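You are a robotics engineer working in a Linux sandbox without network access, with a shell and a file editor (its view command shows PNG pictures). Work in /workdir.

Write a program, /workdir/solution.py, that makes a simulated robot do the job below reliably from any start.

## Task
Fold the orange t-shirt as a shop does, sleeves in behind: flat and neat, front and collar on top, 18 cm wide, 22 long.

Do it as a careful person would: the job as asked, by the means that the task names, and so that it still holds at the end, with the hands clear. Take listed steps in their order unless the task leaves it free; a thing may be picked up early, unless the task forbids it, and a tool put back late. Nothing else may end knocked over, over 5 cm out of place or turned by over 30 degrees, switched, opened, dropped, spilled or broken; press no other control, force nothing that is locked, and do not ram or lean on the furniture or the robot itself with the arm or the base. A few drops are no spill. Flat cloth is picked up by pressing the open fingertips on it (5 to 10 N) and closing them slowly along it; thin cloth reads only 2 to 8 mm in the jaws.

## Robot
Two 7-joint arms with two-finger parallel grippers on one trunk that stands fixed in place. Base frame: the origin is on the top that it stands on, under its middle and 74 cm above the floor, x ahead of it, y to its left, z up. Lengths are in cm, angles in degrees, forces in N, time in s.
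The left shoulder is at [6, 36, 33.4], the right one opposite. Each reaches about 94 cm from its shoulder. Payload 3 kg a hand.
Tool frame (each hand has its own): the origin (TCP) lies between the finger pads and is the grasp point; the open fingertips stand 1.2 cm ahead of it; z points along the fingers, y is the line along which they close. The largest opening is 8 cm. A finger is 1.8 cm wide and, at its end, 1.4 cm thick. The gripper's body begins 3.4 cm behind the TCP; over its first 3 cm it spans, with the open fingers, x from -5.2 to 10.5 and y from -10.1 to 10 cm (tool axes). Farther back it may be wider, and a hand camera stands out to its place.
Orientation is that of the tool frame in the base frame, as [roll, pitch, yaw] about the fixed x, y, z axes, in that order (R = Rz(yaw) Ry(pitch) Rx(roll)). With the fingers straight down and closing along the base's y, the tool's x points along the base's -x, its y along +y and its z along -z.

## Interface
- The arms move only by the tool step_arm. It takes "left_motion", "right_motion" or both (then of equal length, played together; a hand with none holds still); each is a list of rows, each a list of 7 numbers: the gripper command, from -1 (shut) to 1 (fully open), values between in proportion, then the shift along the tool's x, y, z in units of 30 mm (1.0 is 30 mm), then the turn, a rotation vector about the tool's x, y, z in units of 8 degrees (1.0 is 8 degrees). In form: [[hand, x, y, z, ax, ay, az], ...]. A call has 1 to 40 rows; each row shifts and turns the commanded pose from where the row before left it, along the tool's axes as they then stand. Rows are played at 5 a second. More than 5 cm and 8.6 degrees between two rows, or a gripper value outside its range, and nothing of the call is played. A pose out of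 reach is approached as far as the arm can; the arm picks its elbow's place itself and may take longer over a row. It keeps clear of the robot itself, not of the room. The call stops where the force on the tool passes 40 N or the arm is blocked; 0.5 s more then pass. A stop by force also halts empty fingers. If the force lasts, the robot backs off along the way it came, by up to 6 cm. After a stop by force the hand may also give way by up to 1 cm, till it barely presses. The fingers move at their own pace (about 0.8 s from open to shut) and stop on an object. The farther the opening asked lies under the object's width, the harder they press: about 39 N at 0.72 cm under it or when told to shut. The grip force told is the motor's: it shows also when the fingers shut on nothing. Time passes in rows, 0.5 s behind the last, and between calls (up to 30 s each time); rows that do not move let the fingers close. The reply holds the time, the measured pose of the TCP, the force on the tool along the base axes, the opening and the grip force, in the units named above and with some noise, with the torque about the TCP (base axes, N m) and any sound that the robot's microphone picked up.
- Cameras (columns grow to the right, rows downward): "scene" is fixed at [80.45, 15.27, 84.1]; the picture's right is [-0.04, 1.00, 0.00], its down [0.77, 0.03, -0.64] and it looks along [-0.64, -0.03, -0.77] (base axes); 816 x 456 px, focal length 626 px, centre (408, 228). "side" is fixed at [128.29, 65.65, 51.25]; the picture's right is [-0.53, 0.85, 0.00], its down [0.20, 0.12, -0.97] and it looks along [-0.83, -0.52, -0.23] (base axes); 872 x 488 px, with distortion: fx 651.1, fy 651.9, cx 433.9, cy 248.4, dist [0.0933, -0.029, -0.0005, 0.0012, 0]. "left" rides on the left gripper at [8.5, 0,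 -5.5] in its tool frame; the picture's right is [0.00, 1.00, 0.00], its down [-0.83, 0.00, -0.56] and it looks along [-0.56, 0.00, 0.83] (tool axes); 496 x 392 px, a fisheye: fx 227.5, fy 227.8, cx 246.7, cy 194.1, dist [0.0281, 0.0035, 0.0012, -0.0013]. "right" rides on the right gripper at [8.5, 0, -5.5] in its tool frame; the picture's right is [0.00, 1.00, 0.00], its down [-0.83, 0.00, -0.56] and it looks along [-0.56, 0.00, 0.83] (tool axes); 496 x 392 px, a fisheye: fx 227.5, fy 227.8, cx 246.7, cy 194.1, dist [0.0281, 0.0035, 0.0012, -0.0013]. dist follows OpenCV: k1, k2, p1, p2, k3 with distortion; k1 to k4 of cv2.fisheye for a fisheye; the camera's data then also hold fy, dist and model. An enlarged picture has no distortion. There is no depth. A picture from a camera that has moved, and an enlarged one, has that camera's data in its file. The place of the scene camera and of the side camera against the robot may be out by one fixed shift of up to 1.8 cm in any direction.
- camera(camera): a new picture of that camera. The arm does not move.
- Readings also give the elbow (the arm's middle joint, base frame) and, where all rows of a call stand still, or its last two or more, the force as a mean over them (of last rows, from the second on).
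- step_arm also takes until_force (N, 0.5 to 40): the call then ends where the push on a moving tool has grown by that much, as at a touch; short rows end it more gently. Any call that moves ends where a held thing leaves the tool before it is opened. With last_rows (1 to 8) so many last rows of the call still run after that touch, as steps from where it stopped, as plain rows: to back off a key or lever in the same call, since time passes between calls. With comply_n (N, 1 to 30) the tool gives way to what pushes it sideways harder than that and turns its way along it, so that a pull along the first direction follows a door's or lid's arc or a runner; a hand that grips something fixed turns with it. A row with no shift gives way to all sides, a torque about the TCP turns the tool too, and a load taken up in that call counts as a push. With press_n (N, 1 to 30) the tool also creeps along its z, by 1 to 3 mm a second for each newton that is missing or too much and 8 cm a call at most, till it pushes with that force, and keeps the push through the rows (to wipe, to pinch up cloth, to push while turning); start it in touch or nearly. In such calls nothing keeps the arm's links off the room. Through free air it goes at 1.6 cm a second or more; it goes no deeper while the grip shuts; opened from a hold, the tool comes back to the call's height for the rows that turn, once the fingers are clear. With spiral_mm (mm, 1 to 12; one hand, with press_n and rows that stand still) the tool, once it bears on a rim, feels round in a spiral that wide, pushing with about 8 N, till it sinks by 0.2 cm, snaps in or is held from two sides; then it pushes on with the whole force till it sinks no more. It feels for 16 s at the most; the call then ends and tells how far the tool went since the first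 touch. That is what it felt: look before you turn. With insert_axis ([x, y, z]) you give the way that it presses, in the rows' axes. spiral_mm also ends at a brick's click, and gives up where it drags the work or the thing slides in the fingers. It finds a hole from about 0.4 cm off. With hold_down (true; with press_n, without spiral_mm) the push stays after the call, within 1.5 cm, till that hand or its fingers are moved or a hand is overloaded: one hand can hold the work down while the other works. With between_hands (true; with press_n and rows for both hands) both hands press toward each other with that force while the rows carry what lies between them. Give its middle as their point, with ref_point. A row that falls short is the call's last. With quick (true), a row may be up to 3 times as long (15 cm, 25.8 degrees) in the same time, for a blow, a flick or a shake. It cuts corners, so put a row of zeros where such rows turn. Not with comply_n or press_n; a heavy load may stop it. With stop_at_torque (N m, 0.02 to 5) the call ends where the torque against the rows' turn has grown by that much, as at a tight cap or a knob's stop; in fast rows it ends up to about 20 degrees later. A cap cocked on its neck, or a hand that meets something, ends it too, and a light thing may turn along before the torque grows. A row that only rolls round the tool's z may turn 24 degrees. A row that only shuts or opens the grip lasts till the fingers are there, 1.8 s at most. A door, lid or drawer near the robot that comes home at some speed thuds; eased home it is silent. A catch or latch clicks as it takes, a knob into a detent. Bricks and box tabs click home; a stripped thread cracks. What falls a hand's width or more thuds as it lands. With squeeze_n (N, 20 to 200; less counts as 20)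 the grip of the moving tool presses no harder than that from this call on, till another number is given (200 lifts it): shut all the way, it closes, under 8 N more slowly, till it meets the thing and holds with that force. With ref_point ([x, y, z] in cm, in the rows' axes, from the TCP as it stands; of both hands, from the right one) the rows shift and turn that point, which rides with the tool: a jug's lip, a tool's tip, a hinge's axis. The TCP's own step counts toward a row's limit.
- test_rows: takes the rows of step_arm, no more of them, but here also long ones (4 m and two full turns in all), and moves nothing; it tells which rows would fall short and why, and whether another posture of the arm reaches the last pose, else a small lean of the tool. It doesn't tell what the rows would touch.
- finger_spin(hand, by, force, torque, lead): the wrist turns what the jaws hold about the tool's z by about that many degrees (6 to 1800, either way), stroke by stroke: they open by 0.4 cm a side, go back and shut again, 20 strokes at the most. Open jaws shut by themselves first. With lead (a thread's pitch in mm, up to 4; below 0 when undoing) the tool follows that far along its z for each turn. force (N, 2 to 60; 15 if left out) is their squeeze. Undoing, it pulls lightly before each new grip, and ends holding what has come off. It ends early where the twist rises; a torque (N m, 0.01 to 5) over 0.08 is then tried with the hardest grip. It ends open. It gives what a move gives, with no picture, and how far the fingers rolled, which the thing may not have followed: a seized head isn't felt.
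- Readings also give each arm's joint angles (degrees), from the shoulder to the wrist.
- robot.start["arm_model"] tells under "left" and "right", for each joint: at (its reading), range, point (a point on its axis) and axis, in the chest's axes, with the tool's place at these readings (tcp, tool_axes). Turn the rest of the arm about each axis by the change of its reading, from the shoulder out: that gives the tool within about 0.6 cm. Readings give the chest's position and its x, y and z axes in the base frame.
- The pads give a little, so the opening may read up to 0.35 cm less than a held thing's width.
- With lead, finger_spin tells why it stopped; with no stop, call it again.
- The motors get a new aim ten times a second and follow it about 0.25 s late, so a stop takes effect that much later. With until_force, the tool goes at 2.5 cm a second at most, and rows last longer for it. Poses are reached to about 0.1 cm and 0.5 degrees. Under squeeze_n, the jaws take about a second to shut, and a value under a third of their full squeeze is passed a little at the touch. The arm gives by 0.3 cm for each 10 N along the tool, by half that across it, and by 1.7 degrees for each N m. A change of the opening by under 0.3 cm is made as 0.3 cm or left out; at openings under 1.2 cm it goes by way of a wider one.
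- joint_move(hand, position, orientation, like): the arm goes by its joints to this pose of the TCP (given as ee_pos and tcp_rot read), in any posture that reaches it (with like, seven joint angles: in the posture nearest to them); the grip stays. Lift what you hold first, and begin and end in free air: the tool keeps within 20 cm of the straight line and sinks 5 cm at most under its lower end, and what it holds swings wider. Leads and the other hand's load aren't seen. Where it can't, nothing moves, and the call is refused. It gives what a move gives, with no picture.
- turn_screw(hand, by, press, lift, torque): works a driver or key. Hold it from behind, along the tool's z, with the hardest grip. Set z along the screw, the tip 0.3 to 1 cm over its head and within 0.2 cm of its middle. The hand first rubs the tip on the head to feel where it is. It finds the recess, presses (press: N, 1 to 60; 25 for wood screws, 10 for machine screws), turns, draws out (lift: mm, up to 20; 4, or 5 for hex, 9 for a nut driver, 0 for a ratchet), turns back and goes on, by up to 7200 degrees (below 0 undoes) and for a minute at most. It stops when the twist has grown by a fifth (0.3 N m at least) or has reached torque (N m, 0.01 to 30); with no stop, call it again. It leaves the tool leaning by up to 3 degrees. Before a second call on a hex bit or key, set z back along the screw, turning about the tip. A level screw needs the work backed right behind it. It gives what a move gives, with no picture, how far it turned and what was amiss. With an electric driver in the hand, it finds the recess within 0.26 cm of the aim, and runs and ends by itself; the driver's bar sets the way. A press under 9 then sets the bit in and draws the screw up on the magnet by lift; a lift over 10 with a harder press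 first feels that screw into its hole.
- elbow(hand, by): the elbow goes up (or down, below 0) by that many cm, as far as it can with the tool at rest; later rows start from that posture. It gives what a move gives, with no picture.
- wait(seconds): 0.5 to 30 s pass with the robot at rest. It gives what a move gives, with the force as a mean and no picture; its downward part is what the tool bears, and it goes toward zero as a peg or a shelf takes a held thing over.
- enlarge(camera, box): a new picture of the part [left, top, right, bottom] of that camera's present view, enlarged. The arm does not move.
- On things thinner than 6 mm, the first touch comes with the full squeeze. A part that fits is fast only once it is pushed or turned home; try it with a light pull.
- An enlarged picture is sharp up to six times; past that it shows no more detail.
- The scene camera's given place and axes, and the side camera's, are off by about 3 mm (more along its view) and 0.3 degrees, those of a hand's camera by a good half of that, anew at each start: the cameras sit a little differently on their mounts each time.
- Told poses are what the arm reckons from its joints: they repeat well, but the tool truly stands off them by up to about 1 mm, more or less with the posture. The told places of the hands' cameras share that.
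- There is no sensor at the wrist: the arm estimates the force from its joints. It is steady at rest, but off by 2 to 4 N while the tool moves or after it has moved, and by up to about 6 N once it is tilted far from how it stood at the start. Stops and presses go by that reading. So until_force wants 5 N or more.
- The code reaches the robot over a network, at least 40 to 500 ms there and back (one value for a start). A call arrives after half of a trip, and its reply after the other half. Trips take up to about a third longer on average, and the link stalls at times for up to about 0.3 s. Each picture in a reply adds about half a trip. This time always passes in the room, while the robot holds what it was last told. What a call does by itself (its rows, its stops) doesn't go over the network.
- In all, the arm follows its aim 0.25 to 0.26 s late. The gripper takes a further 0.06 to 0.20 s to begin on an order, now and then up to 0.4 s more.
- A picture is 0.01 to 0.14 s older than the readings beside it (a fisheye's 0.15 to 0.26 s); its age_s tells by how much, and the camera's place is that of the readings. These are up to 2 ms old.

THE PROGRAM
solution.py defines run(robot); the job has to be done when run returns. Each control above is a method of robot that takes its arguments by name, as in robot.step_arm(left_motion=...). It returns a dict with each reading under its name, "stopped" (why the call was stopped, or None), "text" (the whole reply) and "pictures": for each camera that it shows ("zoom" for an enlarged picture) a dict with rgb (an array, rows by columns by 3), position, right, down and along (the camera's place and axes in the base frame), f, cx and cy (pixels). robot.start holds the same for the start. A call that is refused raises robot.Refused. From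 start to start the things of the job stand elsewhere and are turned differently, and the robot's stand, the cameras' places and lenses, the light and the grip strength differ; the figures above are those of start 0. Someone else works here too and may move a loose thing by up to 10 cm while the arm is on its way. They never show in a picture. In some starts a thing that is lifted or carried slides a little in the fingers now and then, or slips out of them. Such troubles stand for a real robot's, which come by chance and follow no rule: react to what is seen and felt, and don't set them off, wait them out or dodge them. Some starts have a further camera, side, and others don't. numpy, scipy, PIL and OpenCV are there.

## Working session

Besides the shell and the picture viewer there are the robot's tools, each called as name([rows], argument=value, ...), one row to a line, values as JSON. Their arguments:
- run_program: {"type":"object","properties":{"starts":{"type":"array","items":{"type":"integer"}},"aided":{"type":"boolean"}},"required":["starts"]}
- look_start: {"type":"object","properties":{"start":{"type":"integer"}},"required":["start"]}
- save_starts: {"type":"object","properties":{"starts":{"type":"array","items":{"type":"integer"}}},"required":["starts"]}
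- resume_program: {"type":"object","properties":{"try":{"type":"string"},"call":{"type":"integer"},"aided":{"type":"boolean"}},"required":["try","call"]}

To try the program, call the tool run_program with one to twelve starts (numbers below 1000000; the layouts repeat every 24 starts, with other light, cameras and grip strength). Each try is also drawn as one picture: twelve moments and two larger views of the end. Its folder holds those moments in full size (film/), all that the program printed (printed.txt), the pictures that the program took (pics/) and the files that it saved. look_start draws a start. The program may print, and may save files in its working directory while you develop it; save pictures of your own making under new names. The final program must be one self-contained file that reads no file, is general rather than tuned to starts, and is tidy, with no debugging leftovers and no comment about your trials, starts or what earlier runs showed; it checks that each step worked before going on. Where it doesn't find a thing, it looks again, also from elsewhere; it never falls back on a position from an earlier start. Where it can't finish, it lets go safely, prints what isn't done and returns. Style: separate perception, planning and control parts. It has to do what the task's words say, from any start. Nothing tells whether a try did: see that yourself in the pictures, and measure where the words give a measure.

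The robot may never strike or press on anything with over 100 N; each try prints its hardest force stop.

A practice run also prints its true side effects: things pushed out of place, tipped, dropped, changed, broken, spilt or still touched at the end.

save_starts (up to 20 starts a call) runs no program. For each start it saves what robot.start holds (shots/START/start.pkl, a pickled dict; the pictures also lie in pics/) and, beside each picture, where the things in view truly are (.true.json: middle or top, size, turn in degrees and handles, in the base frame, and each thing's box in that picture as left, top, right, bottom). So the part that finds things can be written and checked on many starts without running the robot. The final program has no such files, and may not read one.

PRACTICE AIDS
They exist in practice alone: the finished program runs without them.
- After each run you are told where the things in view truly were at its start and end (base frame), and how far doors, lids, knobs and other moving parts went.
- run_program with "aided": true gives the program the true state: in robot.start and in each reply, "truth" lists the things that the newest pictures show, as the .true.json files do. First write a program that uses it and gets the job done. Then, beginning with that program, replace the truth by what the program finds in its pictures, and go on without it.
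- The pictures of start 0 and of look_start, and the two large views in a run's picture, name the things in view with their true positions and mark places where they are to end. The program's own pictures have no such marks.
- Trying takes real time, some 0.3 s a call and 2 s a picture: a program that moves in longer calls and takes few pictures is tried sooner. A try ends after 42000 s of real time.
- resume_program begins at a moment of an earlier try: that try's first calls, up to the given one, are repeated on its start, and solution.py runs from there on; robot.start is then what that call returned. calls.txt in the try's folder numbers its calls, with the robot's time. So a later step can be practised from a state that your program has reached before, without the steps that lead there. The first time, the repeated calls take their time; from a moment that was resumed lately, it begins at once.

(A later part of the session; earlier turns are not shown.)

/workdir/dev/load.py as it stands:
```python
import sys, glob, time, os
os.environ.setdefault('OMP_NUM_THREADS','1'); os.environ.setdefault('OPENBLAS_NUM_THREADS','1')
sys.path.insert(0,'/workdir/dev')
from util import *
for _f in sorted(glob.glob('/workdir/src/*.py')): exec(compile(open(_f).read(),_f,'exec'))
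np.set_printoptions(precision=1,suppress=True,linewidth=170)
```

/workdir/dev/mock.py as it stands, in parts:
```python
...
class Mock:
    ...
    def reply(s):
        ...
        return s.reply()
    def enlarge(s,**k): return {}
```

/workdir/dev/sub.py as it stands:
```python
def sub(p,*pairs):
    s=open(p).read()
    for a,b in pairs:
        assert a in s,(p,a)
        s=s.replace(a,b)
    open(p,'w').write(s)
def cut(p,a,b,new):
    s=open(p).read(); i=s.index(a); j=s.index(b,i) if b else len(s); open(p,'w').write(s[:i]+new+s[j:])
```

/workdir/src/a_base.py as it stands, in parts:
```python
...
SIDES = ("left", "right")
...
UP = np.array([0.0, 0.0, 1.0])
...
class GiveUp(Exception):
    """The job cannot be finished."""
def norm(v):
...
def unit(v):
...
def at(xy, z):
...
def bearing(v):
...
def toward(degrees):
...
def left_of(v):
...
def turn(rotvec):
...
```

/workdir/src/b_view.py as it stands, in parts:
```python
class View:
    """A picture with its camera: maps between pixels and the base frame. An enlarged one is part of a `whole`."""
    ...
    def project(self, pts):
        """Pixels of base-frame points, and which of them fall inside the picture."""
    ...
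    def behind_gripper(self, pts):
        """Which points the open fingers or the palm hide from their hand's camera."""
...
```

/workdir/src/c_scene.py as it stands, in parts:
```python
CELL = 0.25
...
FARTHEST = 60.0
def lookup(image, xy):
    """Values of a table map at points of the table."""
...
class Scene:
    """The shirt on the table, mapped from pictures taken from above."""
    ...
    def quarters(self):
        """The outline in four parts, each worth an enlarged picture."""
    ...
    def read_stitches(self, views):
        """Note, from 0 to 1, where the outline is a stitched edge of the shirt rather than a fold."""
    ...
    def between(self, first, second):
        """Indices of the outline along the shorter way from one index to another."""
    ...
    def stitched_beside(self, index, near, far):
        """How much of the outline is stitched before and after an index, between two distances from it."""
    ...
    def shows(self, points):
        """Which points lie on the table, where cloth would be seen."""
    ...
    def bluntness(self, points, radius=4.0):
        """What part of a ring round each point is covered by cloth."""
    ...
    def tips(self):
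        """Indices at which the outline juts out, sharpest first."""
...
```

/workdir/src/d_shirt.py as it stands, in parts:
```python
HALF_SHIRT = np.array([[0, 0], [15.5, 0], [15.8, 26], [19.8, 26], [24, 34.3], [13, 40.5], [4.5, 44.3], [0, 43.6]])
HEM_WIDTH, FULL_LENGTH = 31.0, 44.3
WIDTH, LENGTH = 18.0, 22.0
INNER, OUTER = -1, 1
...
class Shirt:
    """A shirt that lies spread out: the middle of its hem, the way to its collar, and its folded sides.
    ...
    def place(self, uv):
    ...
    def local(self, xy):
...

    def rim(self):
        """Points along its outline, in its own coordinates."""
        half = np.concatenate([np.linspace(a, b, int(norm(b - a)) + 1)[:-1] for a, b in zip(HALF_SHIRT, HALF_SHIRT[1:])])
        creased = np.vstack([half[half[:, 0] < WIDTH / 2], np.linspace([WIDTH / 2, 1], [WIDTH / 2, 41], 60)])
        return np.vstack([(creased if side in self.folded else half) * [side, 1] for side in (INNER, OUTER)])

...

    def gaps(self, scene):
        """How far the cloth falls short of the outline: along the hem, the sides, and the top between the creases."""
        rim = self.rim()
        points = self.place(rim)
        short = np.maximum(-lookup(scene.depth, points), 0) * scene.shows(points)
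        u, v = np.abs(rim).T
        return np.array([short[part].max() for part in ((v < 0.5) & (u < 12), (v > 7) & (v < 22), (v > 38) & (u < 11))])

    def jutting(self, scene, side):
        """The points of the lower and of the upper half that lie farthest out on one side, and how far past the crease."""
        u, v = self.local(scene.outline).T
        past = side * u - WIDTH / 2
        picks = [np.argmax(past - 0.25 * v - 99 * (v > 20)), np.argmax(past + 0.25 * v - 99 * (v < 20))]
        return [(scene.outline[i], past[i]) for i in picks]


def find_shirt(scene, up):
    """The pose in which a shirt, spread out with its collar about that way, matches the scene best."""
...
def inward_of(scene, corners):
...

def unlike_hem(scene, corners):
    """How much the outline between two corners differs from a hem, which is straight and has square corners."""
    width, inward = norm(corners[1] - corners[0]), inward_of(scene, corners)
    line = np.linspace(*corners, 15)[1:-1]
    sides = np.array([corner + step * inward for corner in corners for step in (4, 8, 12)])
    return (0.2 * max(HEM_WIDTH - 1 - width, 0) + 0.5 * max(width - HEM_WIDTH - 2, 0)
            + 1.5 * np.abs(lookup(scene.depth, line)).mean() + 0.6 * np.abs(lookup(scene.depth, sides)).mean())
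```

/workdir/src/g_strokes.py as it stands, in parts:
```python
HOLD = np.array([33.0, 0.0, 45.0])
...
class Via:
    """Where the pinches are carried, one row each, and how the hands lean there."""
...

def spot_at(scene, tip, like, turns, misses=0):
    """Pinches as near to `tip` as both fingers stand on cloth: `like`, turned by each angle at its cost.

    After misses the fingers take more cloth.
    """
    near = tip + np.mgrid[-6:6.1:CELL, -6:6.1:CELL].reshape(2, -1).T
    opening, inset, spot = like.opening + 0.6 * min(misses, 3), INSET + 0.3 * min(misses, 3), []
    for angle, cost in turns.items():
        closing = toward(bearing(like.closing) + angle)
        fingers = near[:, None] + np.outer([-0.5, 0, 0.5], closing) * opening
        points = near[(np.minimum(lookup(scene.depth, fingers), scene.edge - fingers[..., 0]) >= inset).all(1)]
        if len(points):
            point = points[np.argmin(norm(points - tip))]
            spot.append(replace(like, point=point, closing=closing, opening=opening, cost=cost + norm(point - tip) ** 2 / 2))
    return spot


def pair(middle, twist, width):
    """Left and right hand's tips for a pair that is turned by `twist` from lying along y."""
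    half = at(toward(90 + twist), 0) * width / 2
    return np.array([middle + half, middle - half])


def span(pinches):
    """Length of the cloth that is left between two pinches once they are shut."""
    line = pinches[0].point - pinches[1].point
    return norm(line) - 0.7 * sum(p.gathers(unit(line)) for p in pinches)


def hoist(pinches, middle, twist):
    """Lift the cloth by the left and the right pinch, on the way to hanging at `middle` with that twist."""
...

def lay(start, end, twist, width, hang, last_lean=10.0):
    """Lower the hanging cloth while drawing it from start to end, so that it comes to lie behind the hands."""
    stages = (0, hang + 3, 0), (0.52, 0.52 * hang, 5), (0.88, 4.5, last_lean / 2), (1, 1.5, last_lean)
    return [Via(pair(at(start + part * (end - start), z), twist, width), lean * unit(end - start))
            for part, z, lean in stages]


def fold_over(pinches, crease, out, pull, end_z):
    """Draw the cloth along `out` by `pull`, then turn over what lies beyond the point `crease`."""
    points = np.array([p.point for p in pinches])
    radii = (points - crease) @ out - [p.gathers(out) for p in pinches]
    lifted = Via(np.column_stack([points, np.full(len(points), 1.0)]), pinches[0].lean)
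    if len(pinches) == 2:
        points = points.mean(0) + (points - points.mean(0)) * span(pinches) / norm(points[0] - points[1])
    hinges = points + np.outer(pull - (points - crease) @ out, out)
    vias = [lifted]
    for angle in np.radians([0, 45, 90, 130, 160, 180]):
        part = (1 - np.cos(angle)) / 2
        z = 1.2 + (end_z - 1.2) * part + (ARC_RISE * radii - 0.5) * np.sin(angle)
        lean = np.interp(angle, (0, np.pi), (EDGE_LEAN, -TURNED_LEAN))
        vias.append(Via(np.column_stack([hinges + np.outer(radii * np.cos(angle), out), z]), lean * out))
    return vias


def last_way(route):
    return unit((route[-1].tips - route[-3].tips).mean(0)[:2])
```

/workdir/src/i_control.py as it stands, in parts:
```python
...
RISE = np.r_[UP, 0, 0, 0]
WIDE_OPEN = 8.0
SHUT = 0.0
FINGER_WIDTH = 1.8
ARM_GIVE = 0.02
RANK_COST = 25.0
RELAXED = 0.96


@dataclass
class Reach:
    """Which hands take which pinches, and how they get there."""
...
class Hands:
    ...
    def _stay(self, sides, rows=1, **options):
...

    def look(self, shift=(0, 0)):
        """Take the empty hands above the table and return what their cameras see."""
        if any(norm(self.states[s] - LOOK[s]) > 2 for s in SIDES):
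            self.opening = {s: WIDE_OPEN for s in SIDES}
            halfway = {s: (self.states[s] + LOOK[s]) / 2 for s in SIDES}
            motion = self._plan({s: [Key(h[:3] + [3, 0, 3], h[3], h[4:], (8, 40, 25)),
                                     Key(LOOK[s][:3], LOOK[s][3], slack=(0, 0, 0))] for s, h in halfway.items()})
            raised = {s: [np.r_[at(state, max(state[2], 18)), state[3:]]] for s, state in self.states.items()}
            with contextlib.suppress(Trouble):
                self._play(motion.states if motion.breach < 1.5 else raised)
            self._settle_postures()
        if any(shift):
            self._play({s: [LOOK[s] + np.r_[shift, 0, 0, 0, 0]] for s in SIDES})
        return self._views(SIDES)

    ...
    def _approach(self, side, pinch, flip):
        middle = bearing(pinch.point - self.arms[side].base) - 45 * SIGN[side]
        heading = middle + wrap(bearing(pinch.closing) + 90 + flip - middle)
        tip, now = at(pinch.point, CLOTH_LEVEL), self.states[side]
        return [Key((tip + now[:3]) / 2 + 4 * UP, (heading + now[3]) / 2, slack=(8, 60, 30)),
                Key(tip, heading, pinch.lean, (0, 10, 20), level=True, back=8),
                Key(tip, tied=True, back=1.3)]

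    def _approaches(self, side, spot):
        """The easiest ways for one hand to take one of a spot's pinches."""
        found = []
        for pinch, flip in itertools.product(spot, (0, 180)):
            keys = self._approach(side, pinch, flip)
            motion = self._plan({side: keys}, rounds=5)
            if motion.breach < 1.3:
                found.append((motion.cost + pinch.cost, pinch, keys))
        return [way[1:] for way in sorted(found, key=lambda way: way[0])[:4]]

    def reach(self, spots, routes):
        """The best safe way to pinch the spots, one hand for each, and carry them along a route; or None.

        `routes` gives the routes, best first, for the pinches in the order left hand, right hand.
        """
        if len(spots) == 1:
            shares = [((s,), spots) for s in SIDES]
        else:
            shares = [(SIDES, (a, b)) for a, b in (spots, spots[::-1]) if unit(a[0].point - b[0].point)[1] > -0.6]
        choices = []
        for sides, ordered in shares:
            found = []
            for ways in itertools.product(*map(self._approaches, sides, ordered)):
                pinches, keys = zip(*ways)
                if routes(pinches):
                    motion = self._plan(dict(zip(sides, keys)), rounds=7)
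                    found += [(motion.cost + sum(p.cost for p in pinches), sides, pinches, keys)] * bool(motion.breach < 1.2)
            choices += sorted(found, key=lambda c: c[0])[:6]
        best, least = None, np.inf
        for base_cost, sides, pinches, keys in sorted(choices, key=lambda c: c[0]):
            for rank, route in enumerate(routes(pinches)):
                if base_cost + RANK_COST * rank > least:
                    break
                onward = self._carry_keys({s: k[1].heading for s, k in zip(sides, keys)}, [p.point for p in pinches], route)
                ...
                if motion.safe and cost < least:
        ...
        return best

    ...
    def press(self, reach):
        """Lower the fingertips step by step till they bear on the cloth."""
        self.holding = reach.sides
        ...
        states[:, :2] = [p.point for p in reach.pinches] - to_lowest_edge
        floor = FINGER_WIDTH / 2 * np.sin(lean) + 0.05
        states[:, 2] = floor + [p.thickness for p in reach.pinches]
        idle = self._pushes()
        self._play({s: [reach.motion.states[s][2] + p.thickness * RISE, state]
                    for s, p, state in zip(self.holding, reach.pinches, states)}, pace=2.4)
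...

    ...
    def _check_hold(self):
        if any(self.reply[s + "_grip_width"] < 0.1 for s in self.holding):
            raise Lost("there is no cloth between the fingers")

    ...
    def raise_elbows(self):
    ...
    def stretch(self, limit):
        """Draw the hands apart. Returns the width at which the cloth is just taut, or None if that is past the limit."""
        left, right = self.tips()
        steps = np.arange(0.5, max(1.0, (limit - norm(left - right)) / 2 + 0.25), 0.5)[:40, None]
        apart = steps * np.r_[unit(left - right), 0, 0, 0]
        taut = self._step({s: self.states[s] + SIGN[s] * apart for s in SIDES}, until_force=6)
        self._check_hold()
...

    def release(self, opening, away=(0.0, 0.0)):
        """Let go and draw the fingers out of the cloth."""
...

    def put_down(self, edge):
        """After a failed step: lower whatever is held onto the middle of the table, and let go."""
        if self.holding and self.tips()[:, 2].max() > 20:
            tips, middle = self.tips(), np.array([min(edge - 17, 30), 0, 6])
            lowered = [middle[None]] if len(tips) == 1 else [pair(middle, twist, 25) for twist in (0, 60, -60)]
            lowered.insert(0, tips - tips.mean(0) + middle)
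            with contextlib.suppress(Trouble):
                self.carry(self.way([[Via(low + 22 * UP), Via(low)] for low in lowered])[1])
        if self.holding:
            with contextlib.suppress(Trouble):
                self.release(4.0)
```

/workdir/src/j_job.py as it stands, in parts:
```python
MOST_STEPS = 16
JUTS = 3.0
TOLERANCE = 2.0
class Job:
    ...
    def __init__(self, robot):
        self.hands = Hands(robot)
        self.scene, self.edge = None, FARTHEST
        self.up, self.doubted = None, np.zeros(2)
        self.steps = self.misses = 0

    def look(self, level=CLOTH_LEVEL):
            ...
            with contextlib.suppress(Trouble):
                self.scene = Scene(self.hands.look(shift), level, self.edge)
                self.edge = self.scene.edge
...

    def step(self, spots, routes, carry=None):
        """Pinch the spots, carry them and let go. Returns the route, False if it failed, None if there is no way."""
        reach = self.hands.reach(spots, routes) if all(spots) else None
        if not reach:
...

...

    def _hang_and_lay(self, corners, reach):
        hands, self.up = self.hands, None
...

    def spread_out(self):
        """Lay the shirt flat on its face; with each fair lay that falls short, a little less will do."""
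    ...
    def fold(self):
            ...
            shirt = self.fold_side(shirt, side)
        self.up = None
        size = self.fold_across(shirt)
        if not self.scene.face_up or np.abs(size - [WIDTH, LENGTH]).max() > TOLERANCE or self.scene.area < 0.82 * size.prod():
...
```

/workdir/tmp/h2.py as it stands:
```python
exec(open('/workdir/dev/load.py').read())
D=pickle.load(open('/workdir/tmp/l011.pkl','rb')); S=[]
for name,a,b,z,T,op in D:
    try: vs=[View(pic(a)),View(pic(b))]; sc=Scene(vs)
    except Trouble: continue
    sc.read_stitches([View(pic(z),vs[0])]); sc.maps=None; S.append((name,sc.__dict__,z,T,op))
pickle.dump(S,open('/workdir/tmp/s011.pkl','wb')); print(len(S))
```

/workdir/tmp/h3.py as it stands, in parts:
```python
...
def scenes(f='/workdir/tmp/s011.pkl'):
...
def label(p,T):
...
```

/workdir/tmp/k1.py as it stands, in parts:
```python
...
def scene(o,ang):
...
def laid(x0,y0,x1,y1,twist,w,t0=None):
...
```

View /workdir/tmp/s.jpg

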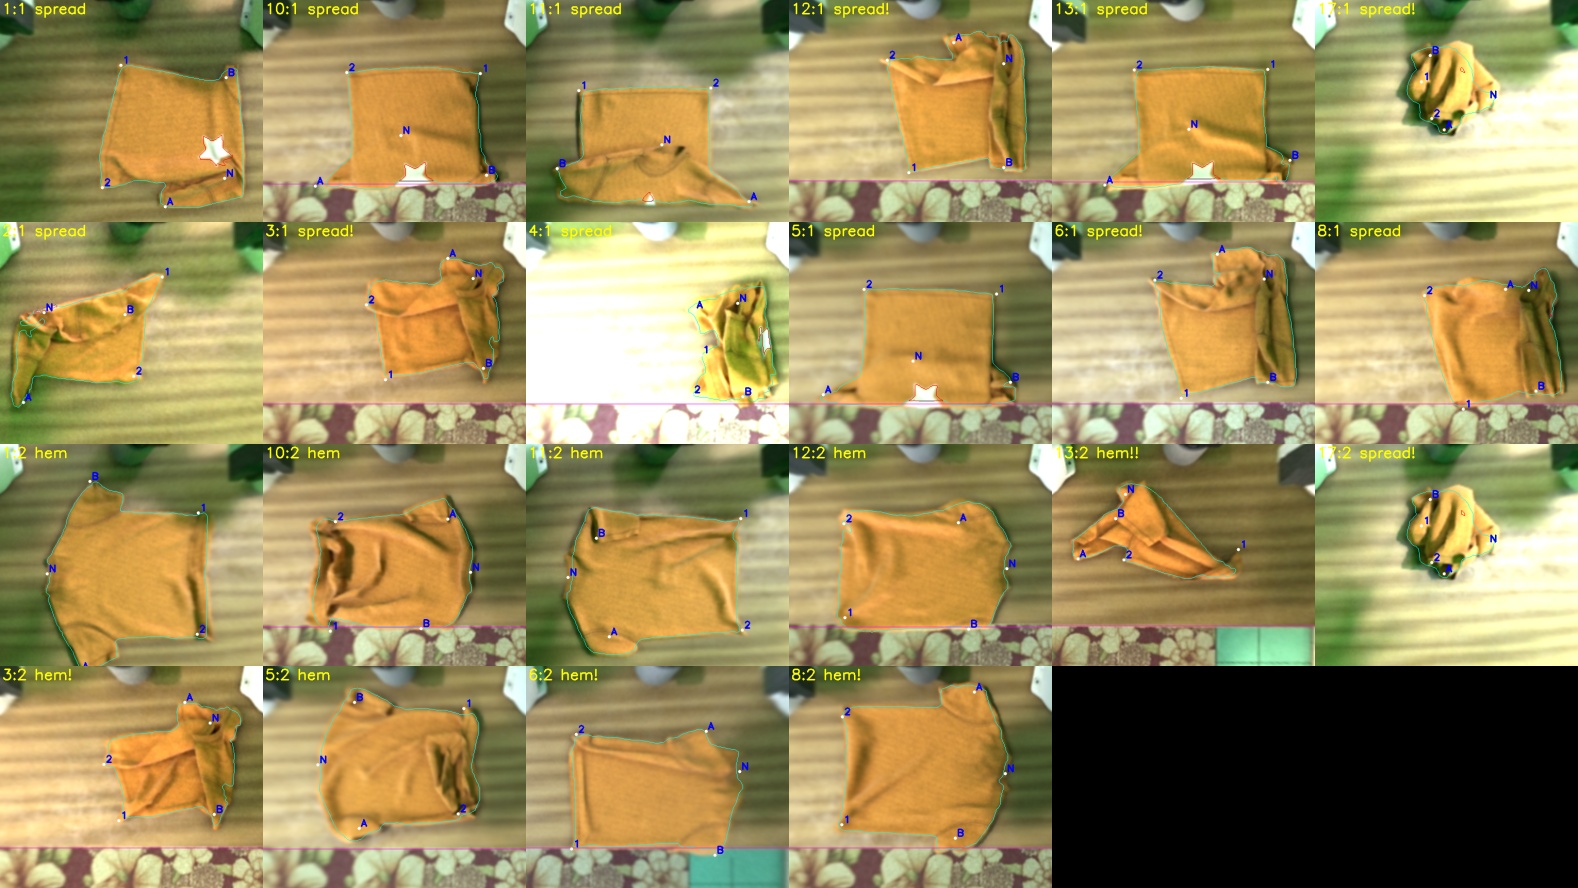

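```bash
cd /workdir
for r in 41 25 34 32; do echo -n "$r: "; grep -o '"top_z": [0-9.]*' runs/011_start$r/log.txt | uniq | cut -c10- | tr '\n' ' '; echo; done
python3 - <<'E'
exec(open('dev/sub.py').read())
p='src/d_shirt.py'
cut(p,"    def rim(self)","    def gaps",'''    def polygon(self):
        """The corners of its outline, in its own coordinates."""
        inner, outer = (CREASED_HALF if side in self.folded else HALF_SHIRT for side in (INNER, OUTER))
        return np.vstack([outer, inner[::-1] * [-1, 1]])

    def rim(self):
        """Points along its outline, in its own coordinates."""
        corners = self.polygon()
        return np.concatenate([np.linspace(a, b, int(norm(b - a)) + 1)[:-1] for a, b in zip(corners, corners[1:])])

    def fitted(self, scene):
        """The pose next to this one in which its outline lies best on the scene's; the hem may be turned up."""
        rim = self.rim()
        u, v = np.abs(rim).T
        weights = np.select([v < 5, u > 16, u == WIDTH / 2], [0.0, 0.4, 2.0], 1.0)
        points, hem, angle = self.place(rim), self.hem, bearing(self.up)
        for scale in np.geomspace(6, 0.8, 16):
            middle = points.mean(0)
            slope = np.stack([lookup(scene.depth, points + d) - lookup(scene.depth, points - d) for d in np.eye(2) / 2], 1)
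            jac = np.column_stack([slope, (slope * left_of(points - middle)).sum(1)])
            off, counted = lookup(scene.depth, points), weights * (scene.shows(points) | (u < 16))
            trusted = jac.T * counted / (1 + (off / scale) ** 2) ** 2
            *shift, swing = -np.linalg.solve(trusted @ jac + np.diag([1, 1, 200]), trusted @ off)
            spin = turn(swing * UP)[:2, :2].T
            points, hem = ((p - middle) @ spin + middle + shift for p in (points, hem))
            angle += np.degrees(swing)
        shirt = Shirt(hem, toward(angle), self.folded)
        corners = self.polygon().astype(np.float32)
        outside = [-cv2.pointPolygonTest(corners, tuple(p), True) for p in shirt.local(scene.outline[::4])]
        shirt.misfit = np.average(np.minimum(np.abs(off), 6), weights=counted) + np.maximum(outside, 0).mean()
        return shirt

''')
sub(p,("HEM_WIDTH, FULL","CREASED_HALF = np.array([[0, 0], [9, 0], [9, 42.3], [4.5, 44.3], [0, 43.6]])\nHEM_WIDTH, FULL"),
("picks = [np.argmax(past - 0.25 * v - 99 * (v > 20)), np.argmax(past + 0.25 * v - 99 * (v < 20))]\n        return [(scene.outline[i], past[i]) for i in picks]",
 "halves = [(v < 20, -0.6), (v >= 20, 0.6)]\n        picks = [np.argmax(np.where(half, past + slant * v * (side not in self.folded), -99)) for half, slant in halves]\n        return [(scene.outline[i], past[i]) for i in picks]"),
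('''The points of the lower and of the upper half that lie farthest out on one side, and how far past the crease.''','''The corners of the lower and of the upper half on one side, and how far they lie past the crease.'''))
cut(p,"def unlike_hem",None,'''def unlike_hem(scene, ends, up):
    """How much the outline between two tips differs from a hem, which is straight, stitched and has square corners.

    `up` is the way in which the collar is thought to lie, and as long as that guess is sure.
    """
    corners = scene.outline[ends]
    width, inward = norm(corners[1] - corners[0]), inward_of(scene, corners)
    line = np.linspace(*corners, 15)[1:-1]
    sides = np.array([corner + step * inward for corner in corners for step in (4, 8, 12)])
    shape = (0.2 * max(HEM_WIDTH - 1 - width, 0) + 1.0 * max(width - HEM_WIDTH - 1, 0)
             + 1.2 * np.abs(lookup(scene.depth, line)).mean() + 0.5 * np.abs(lookup(scene.depth, sides)).mean())
    bare = max(0.8 - scene.stitched[scene.between(*ends)].mean(), 0)
    return shape + 5 * bare * (1 - norm(up)) + 4 * (norm(up) - inward @ up)


def like_cuff(scene, tip):
    """From 0 to 2: a short stitched edge ends at this tip, and it stands out far from the rest."""
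    near, far = scene.stitched_beside(tip, 1, 7), scene.stitched_beside(tip, 11, 17)
    return (near * (1 - 0.5 * far)).max() + np.clip((0.42 - scene.bluntness(scene.outline[tip], 8.0)) / 0.2, 0, 1)
''')
E
cat > tmp/h4.py <<'E'
__name__='x'; exec(open('/workdir/tmp/h3.py').read())
from collections import Counter
C=Counter()
for name,sc,z,T,op in scenes():
    P=[np.array(p) for p in itertools.combinations(sc.tips(),2) if norm(np.subtract(*sc.outline[list(p)]))>14]
    if not P: continue
    h=min(P,key=lambda p:unlike_hem(sc,p,np.zeros(2))); d=unlike_hem(sc,h,np.zeros(2))
    c=max(P,key=lambda p:like_cuff(sc,p[0])+like_cuff(sc,p[1])-2*max(sc.stitched[sc.between(*p)].mean()-.5,0))
    lab=''.join(sorted(label(sc.outline[i],T) for i in c)); C[lab]+=1
    vis=''.join(sorted({label(sc.outline[i],T) for i in sc.tips()}-{'-','N'}))
    print(f"{name} {vis} {lab}{sum(like_cuff(sc,i) for i in c):.1f}"+(f" H{''.join(label(sc.outline[i],T) for i in h)}{d:.1f}" if d<4.5 else ''),end=' | ')
print(C)
E
python3 tmp/h4.py
```

```text
41: 7.3 3.9 3.4 3.0 3.9 4.4 6.0 
25: 7.3 4.8 4.7 5.0 4.7 3.7 3.6 3.0 4.7 4.5 7.5 
34: 7.3 5.4 3.0 2.9 4.3 4.2 8.2 7.9 5.4 5.5 3.6 3.9 2.9 3.0 4.3 4.6 4.9 
32: 7.3 3.8 3.3 3.5 4.0 4.1 7.1 7.8 4.8 7.4 6.9 
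24:1 12A 1A2.2 | 24:3 1A -A3.3 | 24:4 12AB AN2.0 | 24:5 1AB -B1.4 | 24:6 1AB -B2.2 | 24:7 1AB -B2.6 | 24:8 AB --1.7 | 24:9 12AB 122.1 | 24:10 12AB 122.8 H212.4 | 24:11 12AB 121.7 | 24:12 2A --2.1 | 24:13 2A -N1.7 | 25:0 12AB AN2.0 | 25:1 2AB 2N2.4 | 25:2 12AB 2N2.9 | 25:3 12AB 2B2.8 HB24.3 | 25:4 2AB AB3.3 HA-3.7 | 25:5 12AB 2B3.3 | 25:6 12AB 122.8 H123.4 | 25:7 12AB 123.2 H212.3 | 25:9 2AB -22.4 | 25:11 2A --2.3 | 26:0 12AB BN2.2 | 26:1 12AB BN2.6 | 26:2 AB AB3.3 | 26:3 1AB 1B3.0 | 26:4 1AB 1A3.4 | 26:5 1AB 1A3.2 | 26:6 B -B2.7 | 26:7 1AB AB3.1 | 26:8 12AB AB3.3 H1B4.3 | 26:9 12AB 1A2.9 HA-4.4 | 26:10 12AB 2A3.1 HA-4.1 | 26:11 2A -21.9 H2-3.8 | 26:12 2A 2A1.8 HA23.8 | 26:13 12A -22.2 H212.2 | 26:14 12A 2A2.4 H121.7 | 26:15 1AB 1A2.6 H--4.1 | 26:16 1AB -A2.8 | 27:0 2AB AB2.9 | 27:1 AB BN2.4 | 27:2 2AB -A2.8 H--3.7 | 27:3 AB BN2.8 | 27:4 AB -B2.6 | 27:5 A --2.4 H-N3.6 | 27:6 A --3.1 H--4.1 | 27:7 AB --1.6 | 27:8 12AB 2A2.3 H2-4.5 | 27:9 1AB AB3.4 | 27:11 AB -B2.3 | 28:0 12AB BN2.4 | 28:1 B -N2.9 | 28:2 A -N3.0 | 29:0 12AB BN2.2 | 29:1 12AB -12.8 H212.7 | 29:2 12B -B2.5 | 29:3 12B 1B3.3 | 29:4 12B -B2.8 | 29:6 12 -12.5 | 30:0 AB BN2.2 | 32:0 1AB BN2.7 | 32:1 12AB -B3.3 | 32:2 12A -23.4 H213.5 | 32:3 12AB 122.6 H211.6 | 32:4 12B -12.2 H212.8 | 32:5 12 -12.2 | 32:10 1B -B2.8 | 32:11 AB -N1.8 | 34:0 2AB BN2.1 | 34:1 12AB 1B2.9 | 34:2 12AB -B2.1 | 34:3 12AB 2N2.1 | 34:4 12A 2N2.5 | 34:5 12 --2.6 | 34:15 12B 1B2.7 H124.0 | 34:17 12B -13.0 H124.0 | 35:0 2AB AN2.4 | 35:1 12AB 1B3.6 HB13.9 | 35:2 12AB 1A3.5 H1B4.4 | 35:3 2B -B2.2 | 35:4 12B 1B2.4 H122.2 | 35:5 12B -B2.4 H123.1 | 35:6 12AB 2A3.1 HB14.4 | 35:7 12AB AB3.1 | 35:8 2AB AB3.3 | 35:9 2AB -A3.3 HA24.2 | 35:10 2AB AB2.9 HA23.8 | 35:11 2A -A3.3 | 35:12 2A -A3.3 | 35:13 2A 2A2.9 | 35:14 12AB BN2.8 H-N3.4 | 36:0 12AB BN1.8 | 36:1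 12B 1B2.8 | 36:2 12AB -A2.6 H213.4 | 36:3 AB --2.8 H--0.5 | 36:4 AB -A2.3 H--4.1 | 36:5 12AB 1B2.3 H-22.0 | 36:7 12AB 2A3.0 | 36:8 12AB -A2.8 | 36:9 AB --3.1 H--3.9 | 36:11 2AB -B2.0 | 36:12 2 -22.6 | 41:0 12AB AB2.1 | 41:1 12AB 1B2.6 H212.7 | 41:2 12AB AB3.1 | 41:3 12AB AB3.1 | 41:5 12B 2B3.0 | 41:6 12B 122.7 | Counter({'-B': 14, 'AB': 12, 'BN': 11, '-A': 9, '--': 9, '1B': 9, '12': 7, '2A': 7, '1A': 6, '-2': 5, '-1': 5, '-N': 4, '2N': 4, 'AN': 3, '2B': 3})
```

```bash
cd /workdir && python3 - <<'E'
exec(open('dev/sub.py').read())
p='src/g_strokes.py'
cut(p,"HOLD = ","@dataclass\nclass Via",'''HOLD = np.array([33.0, 0.0, 46.0])
INSET = 0.9
WIDE_OPEN = 8.0
EDGE_LEAN, TURNED_LEAN = 15.0, 38.0
SECOND_CHOICE = 50.0
LAG = 0.0


@dataclass
class Pinch:
    """Where to pinch up the cloth, along which line the fingers close, and how much cloth they take between them."""
    closing: np.ndarray
    bite: float
    thickness: float = 0.0
    lean: tuple = (0.0, 0.0)
    point: np.ndarray = None
    opening: float = 0.0
    cost: float = 0.0

    def gathers(self, direction):
        """How much cloth the closing fingers draw in from that direction."""
        return self.bite / 2 * abs(self.closing @ direction)


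''')
cut(p,"def spot_at","def pair",'''def pinches_on(scene, tip, like, turns):
    """Pinches as near to `tip` as both fingers stand on cloth: `like`, turned by each angle at its cost."""
    near = tip + np.mgrid[-6:6.1:CELL, -6:6.1:CELL].reshape(2, -1).T
    for angle, cost in turns.items():
        closing = toward(bearing(like.closing) + angle)
        fingers = near[:, None] + np.outer([-0.5, 0, 0.5], closing) * like.bite
        points = near[(np.minimum(lookup(scene.depth, fingers), scene.edge - fingers[..., 0]) >= INSET).all(1)]
        if len(points):
            point = points[np.argmin(norm(points - tip))]
            yield replace(like, point=point, closing=closing, opening=like.bite, cost=cost + norm(point - tip) ** 2 / 2)


def pinches_astride(scene, tip, like):
    """Pinches in which the fingers stand on the table on either side of a corner, and so take all its layers."""
    ring = toward(np.arange(0, 360, 6))
    bisector = bearing(np.clip(lookup(scene.depth, tip + 2.8 * ring) + 0.5, 0, 1) @ ring)
    ahead, aside = np.mgrid[-1.5:5:0.1, -4.5:4.51:0.1]
    for angle in (0, 17, -17, 32, -32):
        inward = toward(bisector + angle)
        cloth = lookup(scene.depth, tip + ahead[..., None] * inward + aside[..., None] * left_of(inward)) > 0
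        depths, widths = ahead[:, 0] - ahead[cloth].min(), 0.1 * cloth.sum(1)
        row = np.argmax((depths > 1.0) & (widths > like.bite) | (depths > 0.7 * like.bite))
        taken = aside[cloth & (ahead < ahead[row, 0] + 0.7)]
        if len(taken) and np.ptp(taken) + 0.6 < WIDE_OPEN and widths[row] > 1:
            point = tip + ahead[row, 0] * inward + (taken.min() + taken.max()) / 2 * left_of(inward)
            opening = min(np.ptp(taken) + 1.0, WIDE_OPEN)
            if point[0] + abs(inward[1]) * opening / 2 < scene.edge - 0.5:
                yield Pinch(left_of(inward), widths[row], 0.0, like.lean, point, opening, angle ** 2 / 70)


def spot_at(scene, tip, like, turns, misses):
    """The ways to pinch the cloth at a tip. After a miss the fingers take more cloth, and in the other way."""
    like = replace(like, bite=like.bite + 0.5 * min(misses, 3))
    kinds = [pinches_astride(scene, tip, like), pinches_on(scene, tip, like, turns)]
    first, second = kinds[::-1] if misses % 2 else kinds
    return [*first, *(replace(pinch, cost=pinch.cost + SECOND_CHOICE) for pinch in second)]


''')
cut(p,"def lay(","def last_way",'''def lay(start, end, twist, width, hang, last_lean=10.0):
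    """Lower the hanging cloth while drawing it from start to end, so that it comes to lie behind the hands."""
    stages = (0, hang + 3, 0), (0.14, 0.86 * hang + 2.5, 0), (0.52 - LAG, 0.52 * hang, 5), (0.88, 4.5, last_lean / 2), (1, 1.3, last_lean)
    return [Via(pair(at(start + part * (end - start), z), twist, width), lean * unit(end - start))
            for part, z, lean in stages]


def fold_over(pinches, crease, out, pull, rise, end_z):
    """Draw the cloth along `out` by `pull`, then turn over what lies beyond the point `crease`.

    The hands go along half ellipses; `rise` is their height as a part of their radius.
    """
    points = np.array([p.point for p in pinches])
    radii = np.maximum((points - crease) @ out - [0.7 * p.gathers(out) for p in pinches], 1.5)
    lifted = Via(np.column_stack([points, np.full(len(points), 1.0)]), pinches[0].lean)
    if len(pinches) == 2:
        points = points.mean(0) + (points - points.mean(0)) * span(pinches) / norm(points[0] - points[1])
    hinges = points + np.outer(pull - (points - crease) @ out, out)
    vias = [lifted]
    for angle in np.radians([0, 45, 90, 130, 160, 180]):
        part = (1 - np.cos(angle)) / 2
        z = 1.2 + (end_z - 1.2) * part + (rise * radii - 0.5) * np.sin(angle)
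        lean = np.interp(angle, (0, np.pi), (EDGE_LEAN, -TURNED_LEAN))
        vias.append(Via(np.column_stack([hinges + np.outer(radii * np.cos(angle), out), z]), lean * out))
    return vias


''')
sub(p,("0.7 * sum(p.gathers(unit(line))","0.5 * sum(p.gathers(unit(line))"))
open('src/h_steps.py','w').write('''

HANG = 43.0
WIDEST_ALONG_Y, WIDEST = 33.0, 50.0
HEAP_BITE, HEM_BITE, FOLD_BITE = 3.6, 2.8, 2.8
SIDE_ALLOWANCE, CROSS_ALLOWANCE = 0.0, 0.6
SIDE_RISE, CROSS_RISE = 0.8, 0.7
CLEAR_OF_TRUNK = 33.0
HEM_DOUBT = 3.5
ANY_WAY = dict.fromkeys((0, 45, 90, 135), 0)
ROUGHLY = {0: 0, 35: 6, -35: 6, 70: 20, -70: 20}


@dataclass
class Corners:
    """Two places to hang the shirt by. Of a hem, the way to the collar and the side on top are known."""
    points: np.ndarray
    spots: list
    up: np.ndarray = None
    face_up: bool = False

    def twists(self, pinches, way):
        """The twists of the hands with which a lay along `way` may leave the shirt face down."""
        line = pinches[0].point - pinches[1].point
        if self.up is None:
            return sorted((90, -90), key=lambda twist: -toward(90 + twist) @ line)
        handed = np.sign(left_of(line) @ self.up) * (-1 if self.face_up else 1)
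        return [twist for twist in (90, -90) if handed * left_of(toward(90 + twist)) @ way < 0]


def heap_spot(scene, tip, misses):
    like = Pinch(unit(scene.centre - tip), HEAP_BITE, 0.8 if scene.area < 400 else 0.3)
    return spot_at(scene, tip, like, ANY_WAY, misses)


def corner_choices(scene, up, last_held, misses):
    """Pairs of corners, best first: those that look like the hem, then those that look like the two cuffs."""
    tips = scene.tips()
    cuffs = {tip: like_cuff(scene, tip) for tip in tips}
    pairs = [[a, b] for a, b in itertools.combinations(tips, 2) if norm(scene.outline[a] - scene.outline[b]) > 14]
    for doubt, ends in sorted((unlike_hem(scene, ends, up), ends) for ends in pairs)[:2]:
        if scene.area > 500 and doubt < HEM_DOUBT:
            corners = scene.outline[ends]
            like = Pinch(inward_of(scene, corners), HEM_BITE, 0.2)
            yield Corners(corners, [spot_at(scene, c, like, ROUGHLY, misses) for c in corners], like.closing, scene.face_up)

    def promise(ends):
        one_edge = max(scene.stitched[scene.between(*ends)].mean() - 0.5, 0)
        tried = (norm(scene.outline[ends, None] - last_held).min(1) < 6).all()
        return cuffs[ends[0]] + cuffs[ends[1]] - 2 * one_edge - tried

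    for ends in sorted(pairs, key=promise, reverse=True)[:5]:
        yield Corners(scene.outline[ends], [heap_spot(scene, c, misses) for c in scene.outline[ends]])


def lane(edge):
    """How far ahead of the robot the shirt is laid."""
    return np.clip(edge - 19.5, 24.5, 31.0)


def lays_along_y(corners, pinches, width, edge):
    """Lays along the front of the robot, best first, each with its twist."""
    lays = []
    for out, before, beyond in ((0, 24.5, 21.0), (2.5, 22.0, 20.0)):
        for way in (1, -1):
            start, end = np.array([[lane(edge) + out, -way * before], [lane(edge) + out, way * beyond]])
            lays += [(lay(start, end, twist, width, HANG, 10.0 if corners.up is None else 30.0), twist)
                     for twist in corners.twists(pinches, unit(end - start))[:1]]
    return lays


def lays_along_x(width, edge):
    """Lays away from the robot, for a hold that is too wide to be laid along its front."""
    return [lay(np.array([x, 0.0]), np.array([min(edge - 2.5, x + 31), 0.0]), 0, width, 31)
            for x in lane(edge) - np.array([11, 8, 5])]


def trails(pinch, edge):
    """Routes on which one hand draws a heap out along the front of the robot."""
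    return [[Via(np.array([tip])) for tip in (at(pinch.point, 6), [lane(edge), -way * 18, 40], [lane(edge), way * 18, 3])]
            for way in (1, -1)]


def side_fold(scene, shirt, side, tips, misses):
    """Spots and routes that turn one side of the shirt over its crease, by the tips that jut out there."""
    out = side * shirt.across
    like = Pinch(shirt.up, FOLD_BITE, 0.2, EDGE_LEAN * out)
    spots = []
    for tip in tips:
        retreat = shirt.up if shirt.local(tip)[1] < 20 else 0.5 * shirt.up - out
        nearby = pinches_on(scene, tip + 3.5 * retreat, like, {angle: cost + 80 for angle, cost in ROUGHLY.items()})
        spots.append([*spot_at(scene, tip, like, ROUGHLY, misses), *nearby])
    crease = shirt.place([side * (WIDTH / 2 + SIDE_ALLOWANCE), LENGTH])
    wanted = min(CLEAR_OF_TRUNK + WIDTH / 2, scene.edge - 2.0) - crease[0] if side == OUTER and len(tips) == 2 else 0.0
    pulls = sorted({max(part * wanted, 0.0) for part in (1.0, 0.6)}, reverse=True)
    return spots, lambda pinches: [fold_over(pinches, crease, out, pull, SIDE_RISE, 1.7) for pull in pulls]


def cross_fold(scene, shirt, misses):
    """Spots and routes that turn the collar half over the hem half, by its two corners."""
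    u, v = shirt.local(scene.outline).T
    like = Pinch(shirt.up, FOLD_BITE, 0.4)
    spots = [spot_at(scene, scene.outline[np.argmax(side * u + 0.8 * v)], like, ANY_WAY, misses) for side in (INNER, OUTER)]
    crease = shirt.place([0, v.max() - LENGTH - CROSS_ALLOWANCE])
    return spots, lambda pinches: [fold_over(pinches, crease, shirt.up, 0.0, CROSS_RISE, 2.4)]
''')
p='src/i_control.py'
sub(p,("WIDE_OPEN = 8.0\n",""),
('''    def look(self, shift''','''    def close_up(self, views, points):
        """An enlarged picture of these points of the table, by the hand whose view shows them better."""
        def worth(side):
            view, raised = views[SIDES.index(side)], np.column_stack([points, np.zeros(len(points))])
            return 40 * (view.project(raised)[1] & ~view.behind_gripper(raised)).mean() - norm(raised - view.pos).mean()

        side = max(SIDES, key=worth)
        whole = views[SIDES.index(side)]
        try:
            return View(self.robot.enlarge(camera=side, box=whole.box(points, 5.0))["pictures"]["zoom"], whole)
        except self.robot.Refused:
            return whole

    def look(self, shift'''),
("(0, 10, 20), level=True","(0, 5, 20), level=True"),
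("for a, b in (spots, spots[::-1]) if unit(a[0].point - b[0].point)[1] > -0.6]","for a, b in (spots, spots[::-1])\n                      if norm(a[0].point - b[0].point) > 9 and unit(a[0].point - b[0].point)[1] > -0.6]"),
("sorted(found, key=lambda way: way[0])[:4]","sorted(found, key=lambda way: way[0])[:5]"),
("floor = FINGER_WIDTH / 2 * np.sin(lean) + 0.05","floor = FINGER_WIDTH / 2 * np.sin(lean) + [0.05 if p.thickness else ON_TABLE for p in reach.pinches]"),
("[reach.motion.states[s][2] + p.thickness * RISE, state]","[reach.motion.states[s][2] + p.thickness * RISE, *(state + np.outer([0.45, 0.2, 0], RISE))]"),
("till they bear on the cloth.","till they bear on the cloth or the table."),
("ARM_GIVE = 0.02\n","ARM_GIVE = 0.02\nON_TABLE = -0.08\n"),
("steps = np.arange(0.5, max(1.0, (limit - norm(left - right)) / 2 + 0.25), 0.5)[:40, None]","room = max((limit - norm(left - right)) / 2, 0.1)\n        steps = np.linspace(0, room, min(int(room / 0.4) + 2, 41))[1:, None]"),
("until_force=6","until_force=5"),("RELAXED = 0.96","RELAXED = 0.97"))
cut(p,"    def put_down",None,'''    def put_down(self, edge):
        """After a failed step: lower whatever is held onto the middle of the table, and let go."""
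        if self.holding and self.tips()[:, 2].max() > 20:
            self.holding = tuple(s for s in self.holding if self.reply[s + "_grip_width"] >= EMPTY)
            if self.holding:
                tips, middle = self.tips(), np.array([min(edge - 17, 30), 0, 6])
                lowered = [tips - tips.mean(0) + middle]
                lowered += [pair(middle, twist, min(norm(tips[0] - tips[-1]), 25))[:len(tips)] for twist in (0, 45, -45)]
                lowered.sort(key=lambda low: low[:, 0].max() > edge - 9)
                with contextlib.suppress(Trouble):
                    self.carry(self.way([[Via(low + 25 * UP), Via(low)] for low in lowered])[1])
        if self.holding:
            with contextlib.suppress(Trouble):
                self.release(4.0)
''')
sub(p,('self.reply[s + "_grip_width"] < 0.1','self.reply[s + "_grip_width"] < EMPTY'),("SHUT = 0.0\n","SHUT, EMPTY = 0.0, 0.1\n"),
('''    def release(self''','''    def rest(self, rows):
        self._stay(self.holding, rows)

    def release(self'''))
p='src/j_job.py'
sub(p,("self.scene, self.edge = None, FARTHEST\n        self.up, self.doubted = None, np.zeros(2)","self.views, self.scene, self.edge = None, None, FARTHEST\n        self.up, self.doubted, self.last_held = np.zeros(2), np.zeros(2), np.zeros((1, 2))"),
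("self.scene = Scene(self.hands.look(shift), level, self.edge)","self.views = self.hands.look(shift)\n                self.scene = Scene(self.views, level, self.edge)"),
("        reach = self.hands.reach(spots, routes) if all(spots) else None",'''        def onto_table(pinches):
            return [route for route in routes(pinches) if route[-1].tips[:, 0].max() < self.edge - 0.5]

        reach = self.hands.reach(spots, onto_table) if all(spots) else None'''),
("        self.up = None\n        size","        self.up = np.zeros(2)\n        size"),
("JUTS = 3.0","JUTS = 2.0"))
cut(p,"    def _hang_and_lay","    def spread_out",'''    def _lay(self, routes):
        self.hands.raise_elbows()
        route, motion = self.hands.way(routes)
        self.hands.carry(motion, pace=3.5)
        self.hands.release(3.5, 2.5 * last_way(route))
        return route

    def _lay_by_hem(self, corners, reach):
        self.up = np.zeros(2)
        self.hands.carry(reach.motion, slice(3, 6))
        full = span(reach.pinches) + HEM_WIDTH + 0.5 - min(norm(np.subtract(*corners.points)), HEM_WIDTH)
        width = self.hands.stretch(full) or full
        routes = [route for route, _ in lays_along_y(corners, reach.pinches, width, self.edge)]
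        routes.sort(key=lambda route: norm(route[0].tips - self.hands.tips()).sum())
        return self._lay(routes[:3] + lays_along_x(width, self.edge)[1:])

    def _spread(self, corners, reach):
        self.up = np.zeros(2)
        self.hands.carry(reach.motion, slice(3, 6))
        width = self.hands.stretch(WIDEST) or WIDEST
        routes = [route for route, _ in lays_along_y(corners, reach.pinches, width, self.edge) if width < WIDEST_ALONG_Y]
        return self._lay(routes + lays_along_x(width, self.edge))

    def hang_by(self, corners):
        def by_hem(pinches):
            return [hoist(pinches, route[0].tips.mean(0), twist) + route
                    for route, twist in lays_along_y(corners, pinches, max(span(pinches), 23), self.edge)]

        def by_tips(pinches):
            raised = hoist(pinches, HOLD, 0) + [Via(pair(HOLD, 0, span(pinches)))]
            if span(pinches) > WIDEST_ALONG_Y:
                return [raised + lays_along_x(span(pinches), self.edge)[1]]
            return [raised + route for route, _ in lays_along_y(corners, pinches, max(span(pinches), 25), self.edge)]

        routes, carry = (by_tips, self._spread) if corners.up is None else (by_hem, self._lay_by_hem)
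        return self.step(corners.spots, routes, lambda reach: carry(corners, reach))

    def draw_out(self):
        """With no two corners in reach, draw the heap out by one."""
        for tip in self.scene.outline[self.scene.tips()]:
            if self.step([heap_spot(self.scene, tip, self.misses)], lambda pinches: trails(pinches[0], self.edge)) is not None:
                self.up = np.zeros(2)
                return
        raise GiveUp("no corner of the shirt is within reach")

    def hang_once(self):
        """Hang the shirt by two corners and lay it down again. Returns its pose if it then lies spread out."""
        self.scene.read_stitches([self.hands.close_up(self.views, part) for part in self.scene.quarters()])
        tries = map(self.hang_by, corner_choices(self.scene, self.up, self.last_held, self.misses))
        route = next((route for route in tries if route is not None), None)
        if route is None:
            self.draw_out()
        self.look()
        if not route:
            return None
        shirt = find_shirt(self.scene, -last_way(route))
        spread = shirt.misfit < 2.2 and shirt.gaps(self.scene)[0] < 9 and abs(shirt.up[0]) < 0.4
        self.up, self.last_held = 0.8 * shirt.up if spread else 0.4 * last_way(route), route[-1].tips[:, :2]
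        return shirt if spread else None

''')
E
sed -i 's/    def enlarge(s,\*\*k): return {}/    def enlarge(s,camera,box): return {"pictures":{"zoom":s.camera(camera).get("pictures",{}).get(camera)}}/' dev/mock.py
(PRE='HEM_DOUBT=5' timeout 500 python3 tmp/m3.py 3 0 > tmp/o1.txt 2>&1 &  PRE='HEM_DOUBT=5' timeout 500 python3 tmp/m3.py 1 6 > tmp/o2.txt 2>&1; wait); cut -c1-230 tmp/o1.txt tmp/o2.txt
```

```text
start 3
   [[19.0, 0.0], [9.0, 7.0]] 16s None
   [[19.0, 0.0], [25.0, 18.0]] 31s ('lr', 29, 0.3, [4, 4], [[16, 27, 7, -58, 11, 10], [161, 9, -3, 85, 8, -10]], [[38.0, 21.0], [13.0, 21.0]])
   [[14.0, 10.0], [38.0, 7.0]] 35s ('lr', 21, 0.3, [0, 4], [[-132, 5, 5, -121, 0, 32], [108, -2, 5, 97, 18, 0]], [[37.0, 21.0], [14.0, 21.0]])
   [[40.0, 22.0], [44.0, -11.0]] 11s ('lr', 13, 0.2, [0, 62], [[49, 8, 9, 30, -9, -20], [0, 17, 0, -6, -16, 13]], [[37.0, 21.0], [32.0, -11.0]])
   [[18.0, 22.0], [10.0, -11.0]] 21s None
   [[10.0, -11.0]] 12s ('l', 10, 0.2, [4], [[-182, 19, -1, -179, 31, 0]], [[38.0, -10.0]])
   [[25.0, -19.0], [41.0, -19.0]] 25s None
  END the collar is out of reach
start 0
   [[16.0, -10.0], [27.0, 5.0]] 43s ('lr', 73, 0.7, [4, 4], [[-2, 29, -1, -58, 12, 7], [280, -3, 16, 237, -20, -32]], [[37.0, 21.0], [12.0, 21.0]])
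   [[36.0, -10.0], [11.0, -7.0]] 74s ('lr', 31, 0.4, [4, 4], [[-104, -3, -12, -96, 20, 1], [146, 5, -3, 144, 12, -28]], [[13.0, -21.0], [36.0, -21.0]])
   [[39.0, -21.0], [39.0, 13.0]] 7s ('lr', 12, 0.1, [95, 52], [[0, 16, 0, -9, -20, -14], [180, 15, 0, 181, -9, 25]], [[33.0, 12.0], [32.0, -20.0]])
   [[14.0, -22.0], [6.0, 11.0]] 12s ('lr', 63, 0.6, [100, 0], [[-80, 3, -16, -90, 26, -1], [38, 31, 24, 19, 39, 0]], [[29.0, 11.0], [23.0, -22.0]])
   [[21.0, 18.0], [38.0, 18.0]] 17s ('lr', 46, 0.2, [4, 4], [[-156, 15, 7, -163, 25, -9], [160, 2, -1, 161, 18, 26]], [[36.0, -21.0], [20.0, -18.0]])
  END the folded shirt, 18.9 cm wide and 22.2 cm long, is not neat
start 1
   [[26.0, 3.0], [13.0, -11.0]] 63s None
   [[26.0, 3.0], [15.0, -14.0]] 33s ('lr', 77, 0.9, [0, 0], [[-73, 0, 0, -125, 7, 8], [62, 6, 12, -11, -5, -8]], [[44.0, 21.0], [18.0, 21.0]])
   [[19.0, 10.0], [44.0, 7.0]] 28s ('lr', 7, 0.2, [0, 0], [[-134, 1, 1, -128, 2, 32], [127, -2, 3, 134, 12, 8]], [[43.0, 21.0], [19.0, 21.0]])
   [[46.0, 22.0], [54.0, -11.0]] 18s ('lr', 19, 0.1, [0, 0], [[-136, 7, 7, -165, -6, -23], [-20, 5, -2, -28, -5, 12]], [[37.0, 21.0], [29.0, -10.0]])
   [[18.0, 22.0], [9.0, -11.0]] 19s ('lr', 83, 0.7, [0, 59], [[-44, 25, -24, -19, 38, -1], [22, 29, 12, 75, 19, -26]], [[29.0, 21.0], [36.0, -10.0]])
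   [[25.0, -19.0], [41.0, -19.0]] 20s None
  END the collar is out of reach
start 6
   [[18.0, -2.0], [24.0, 16.0]] 16s ('lr', 37, 0.6, [4, 0], [[-71, 6, -17, -158, 11, 10], [133, 10, -11, 82, 3, -13]], [[38.0, 21.0], [13.0, 21.0]])
   [[37.0, -10.0], [12.0, -7.0]] 69s ('lr', 26, 0.4, [4, 0], [[-104, -3, -12, -99, 18, 0], [127, 4, -5, 131, 9, -30]], [[14.0, -21.0], [37.0, -21.0]])
   [[40.0, -22.0], [44.0, 11.0]] 9s ('lr', 14, 0.3, [62, 0], [[-180, 9, 0, -167, -32, -13], [-43, 8, -8, -20, -11, 20]], [[32.0, 10.0], [37.0, -22.0]])
   [[18.0, -22.0], [10.0, 11.0]] 14s ('lr', 52, 0.5, [59, 0], [[-24, 28, -13, -53, 31, -3], [227, 22, 23, 200, 31, 5]], [[36.0, 10.0], [29.0, -22.0]])
   [[25.0, 19.0], [42.0, 19.0]] 18s None
  END the collar is out of reach
```

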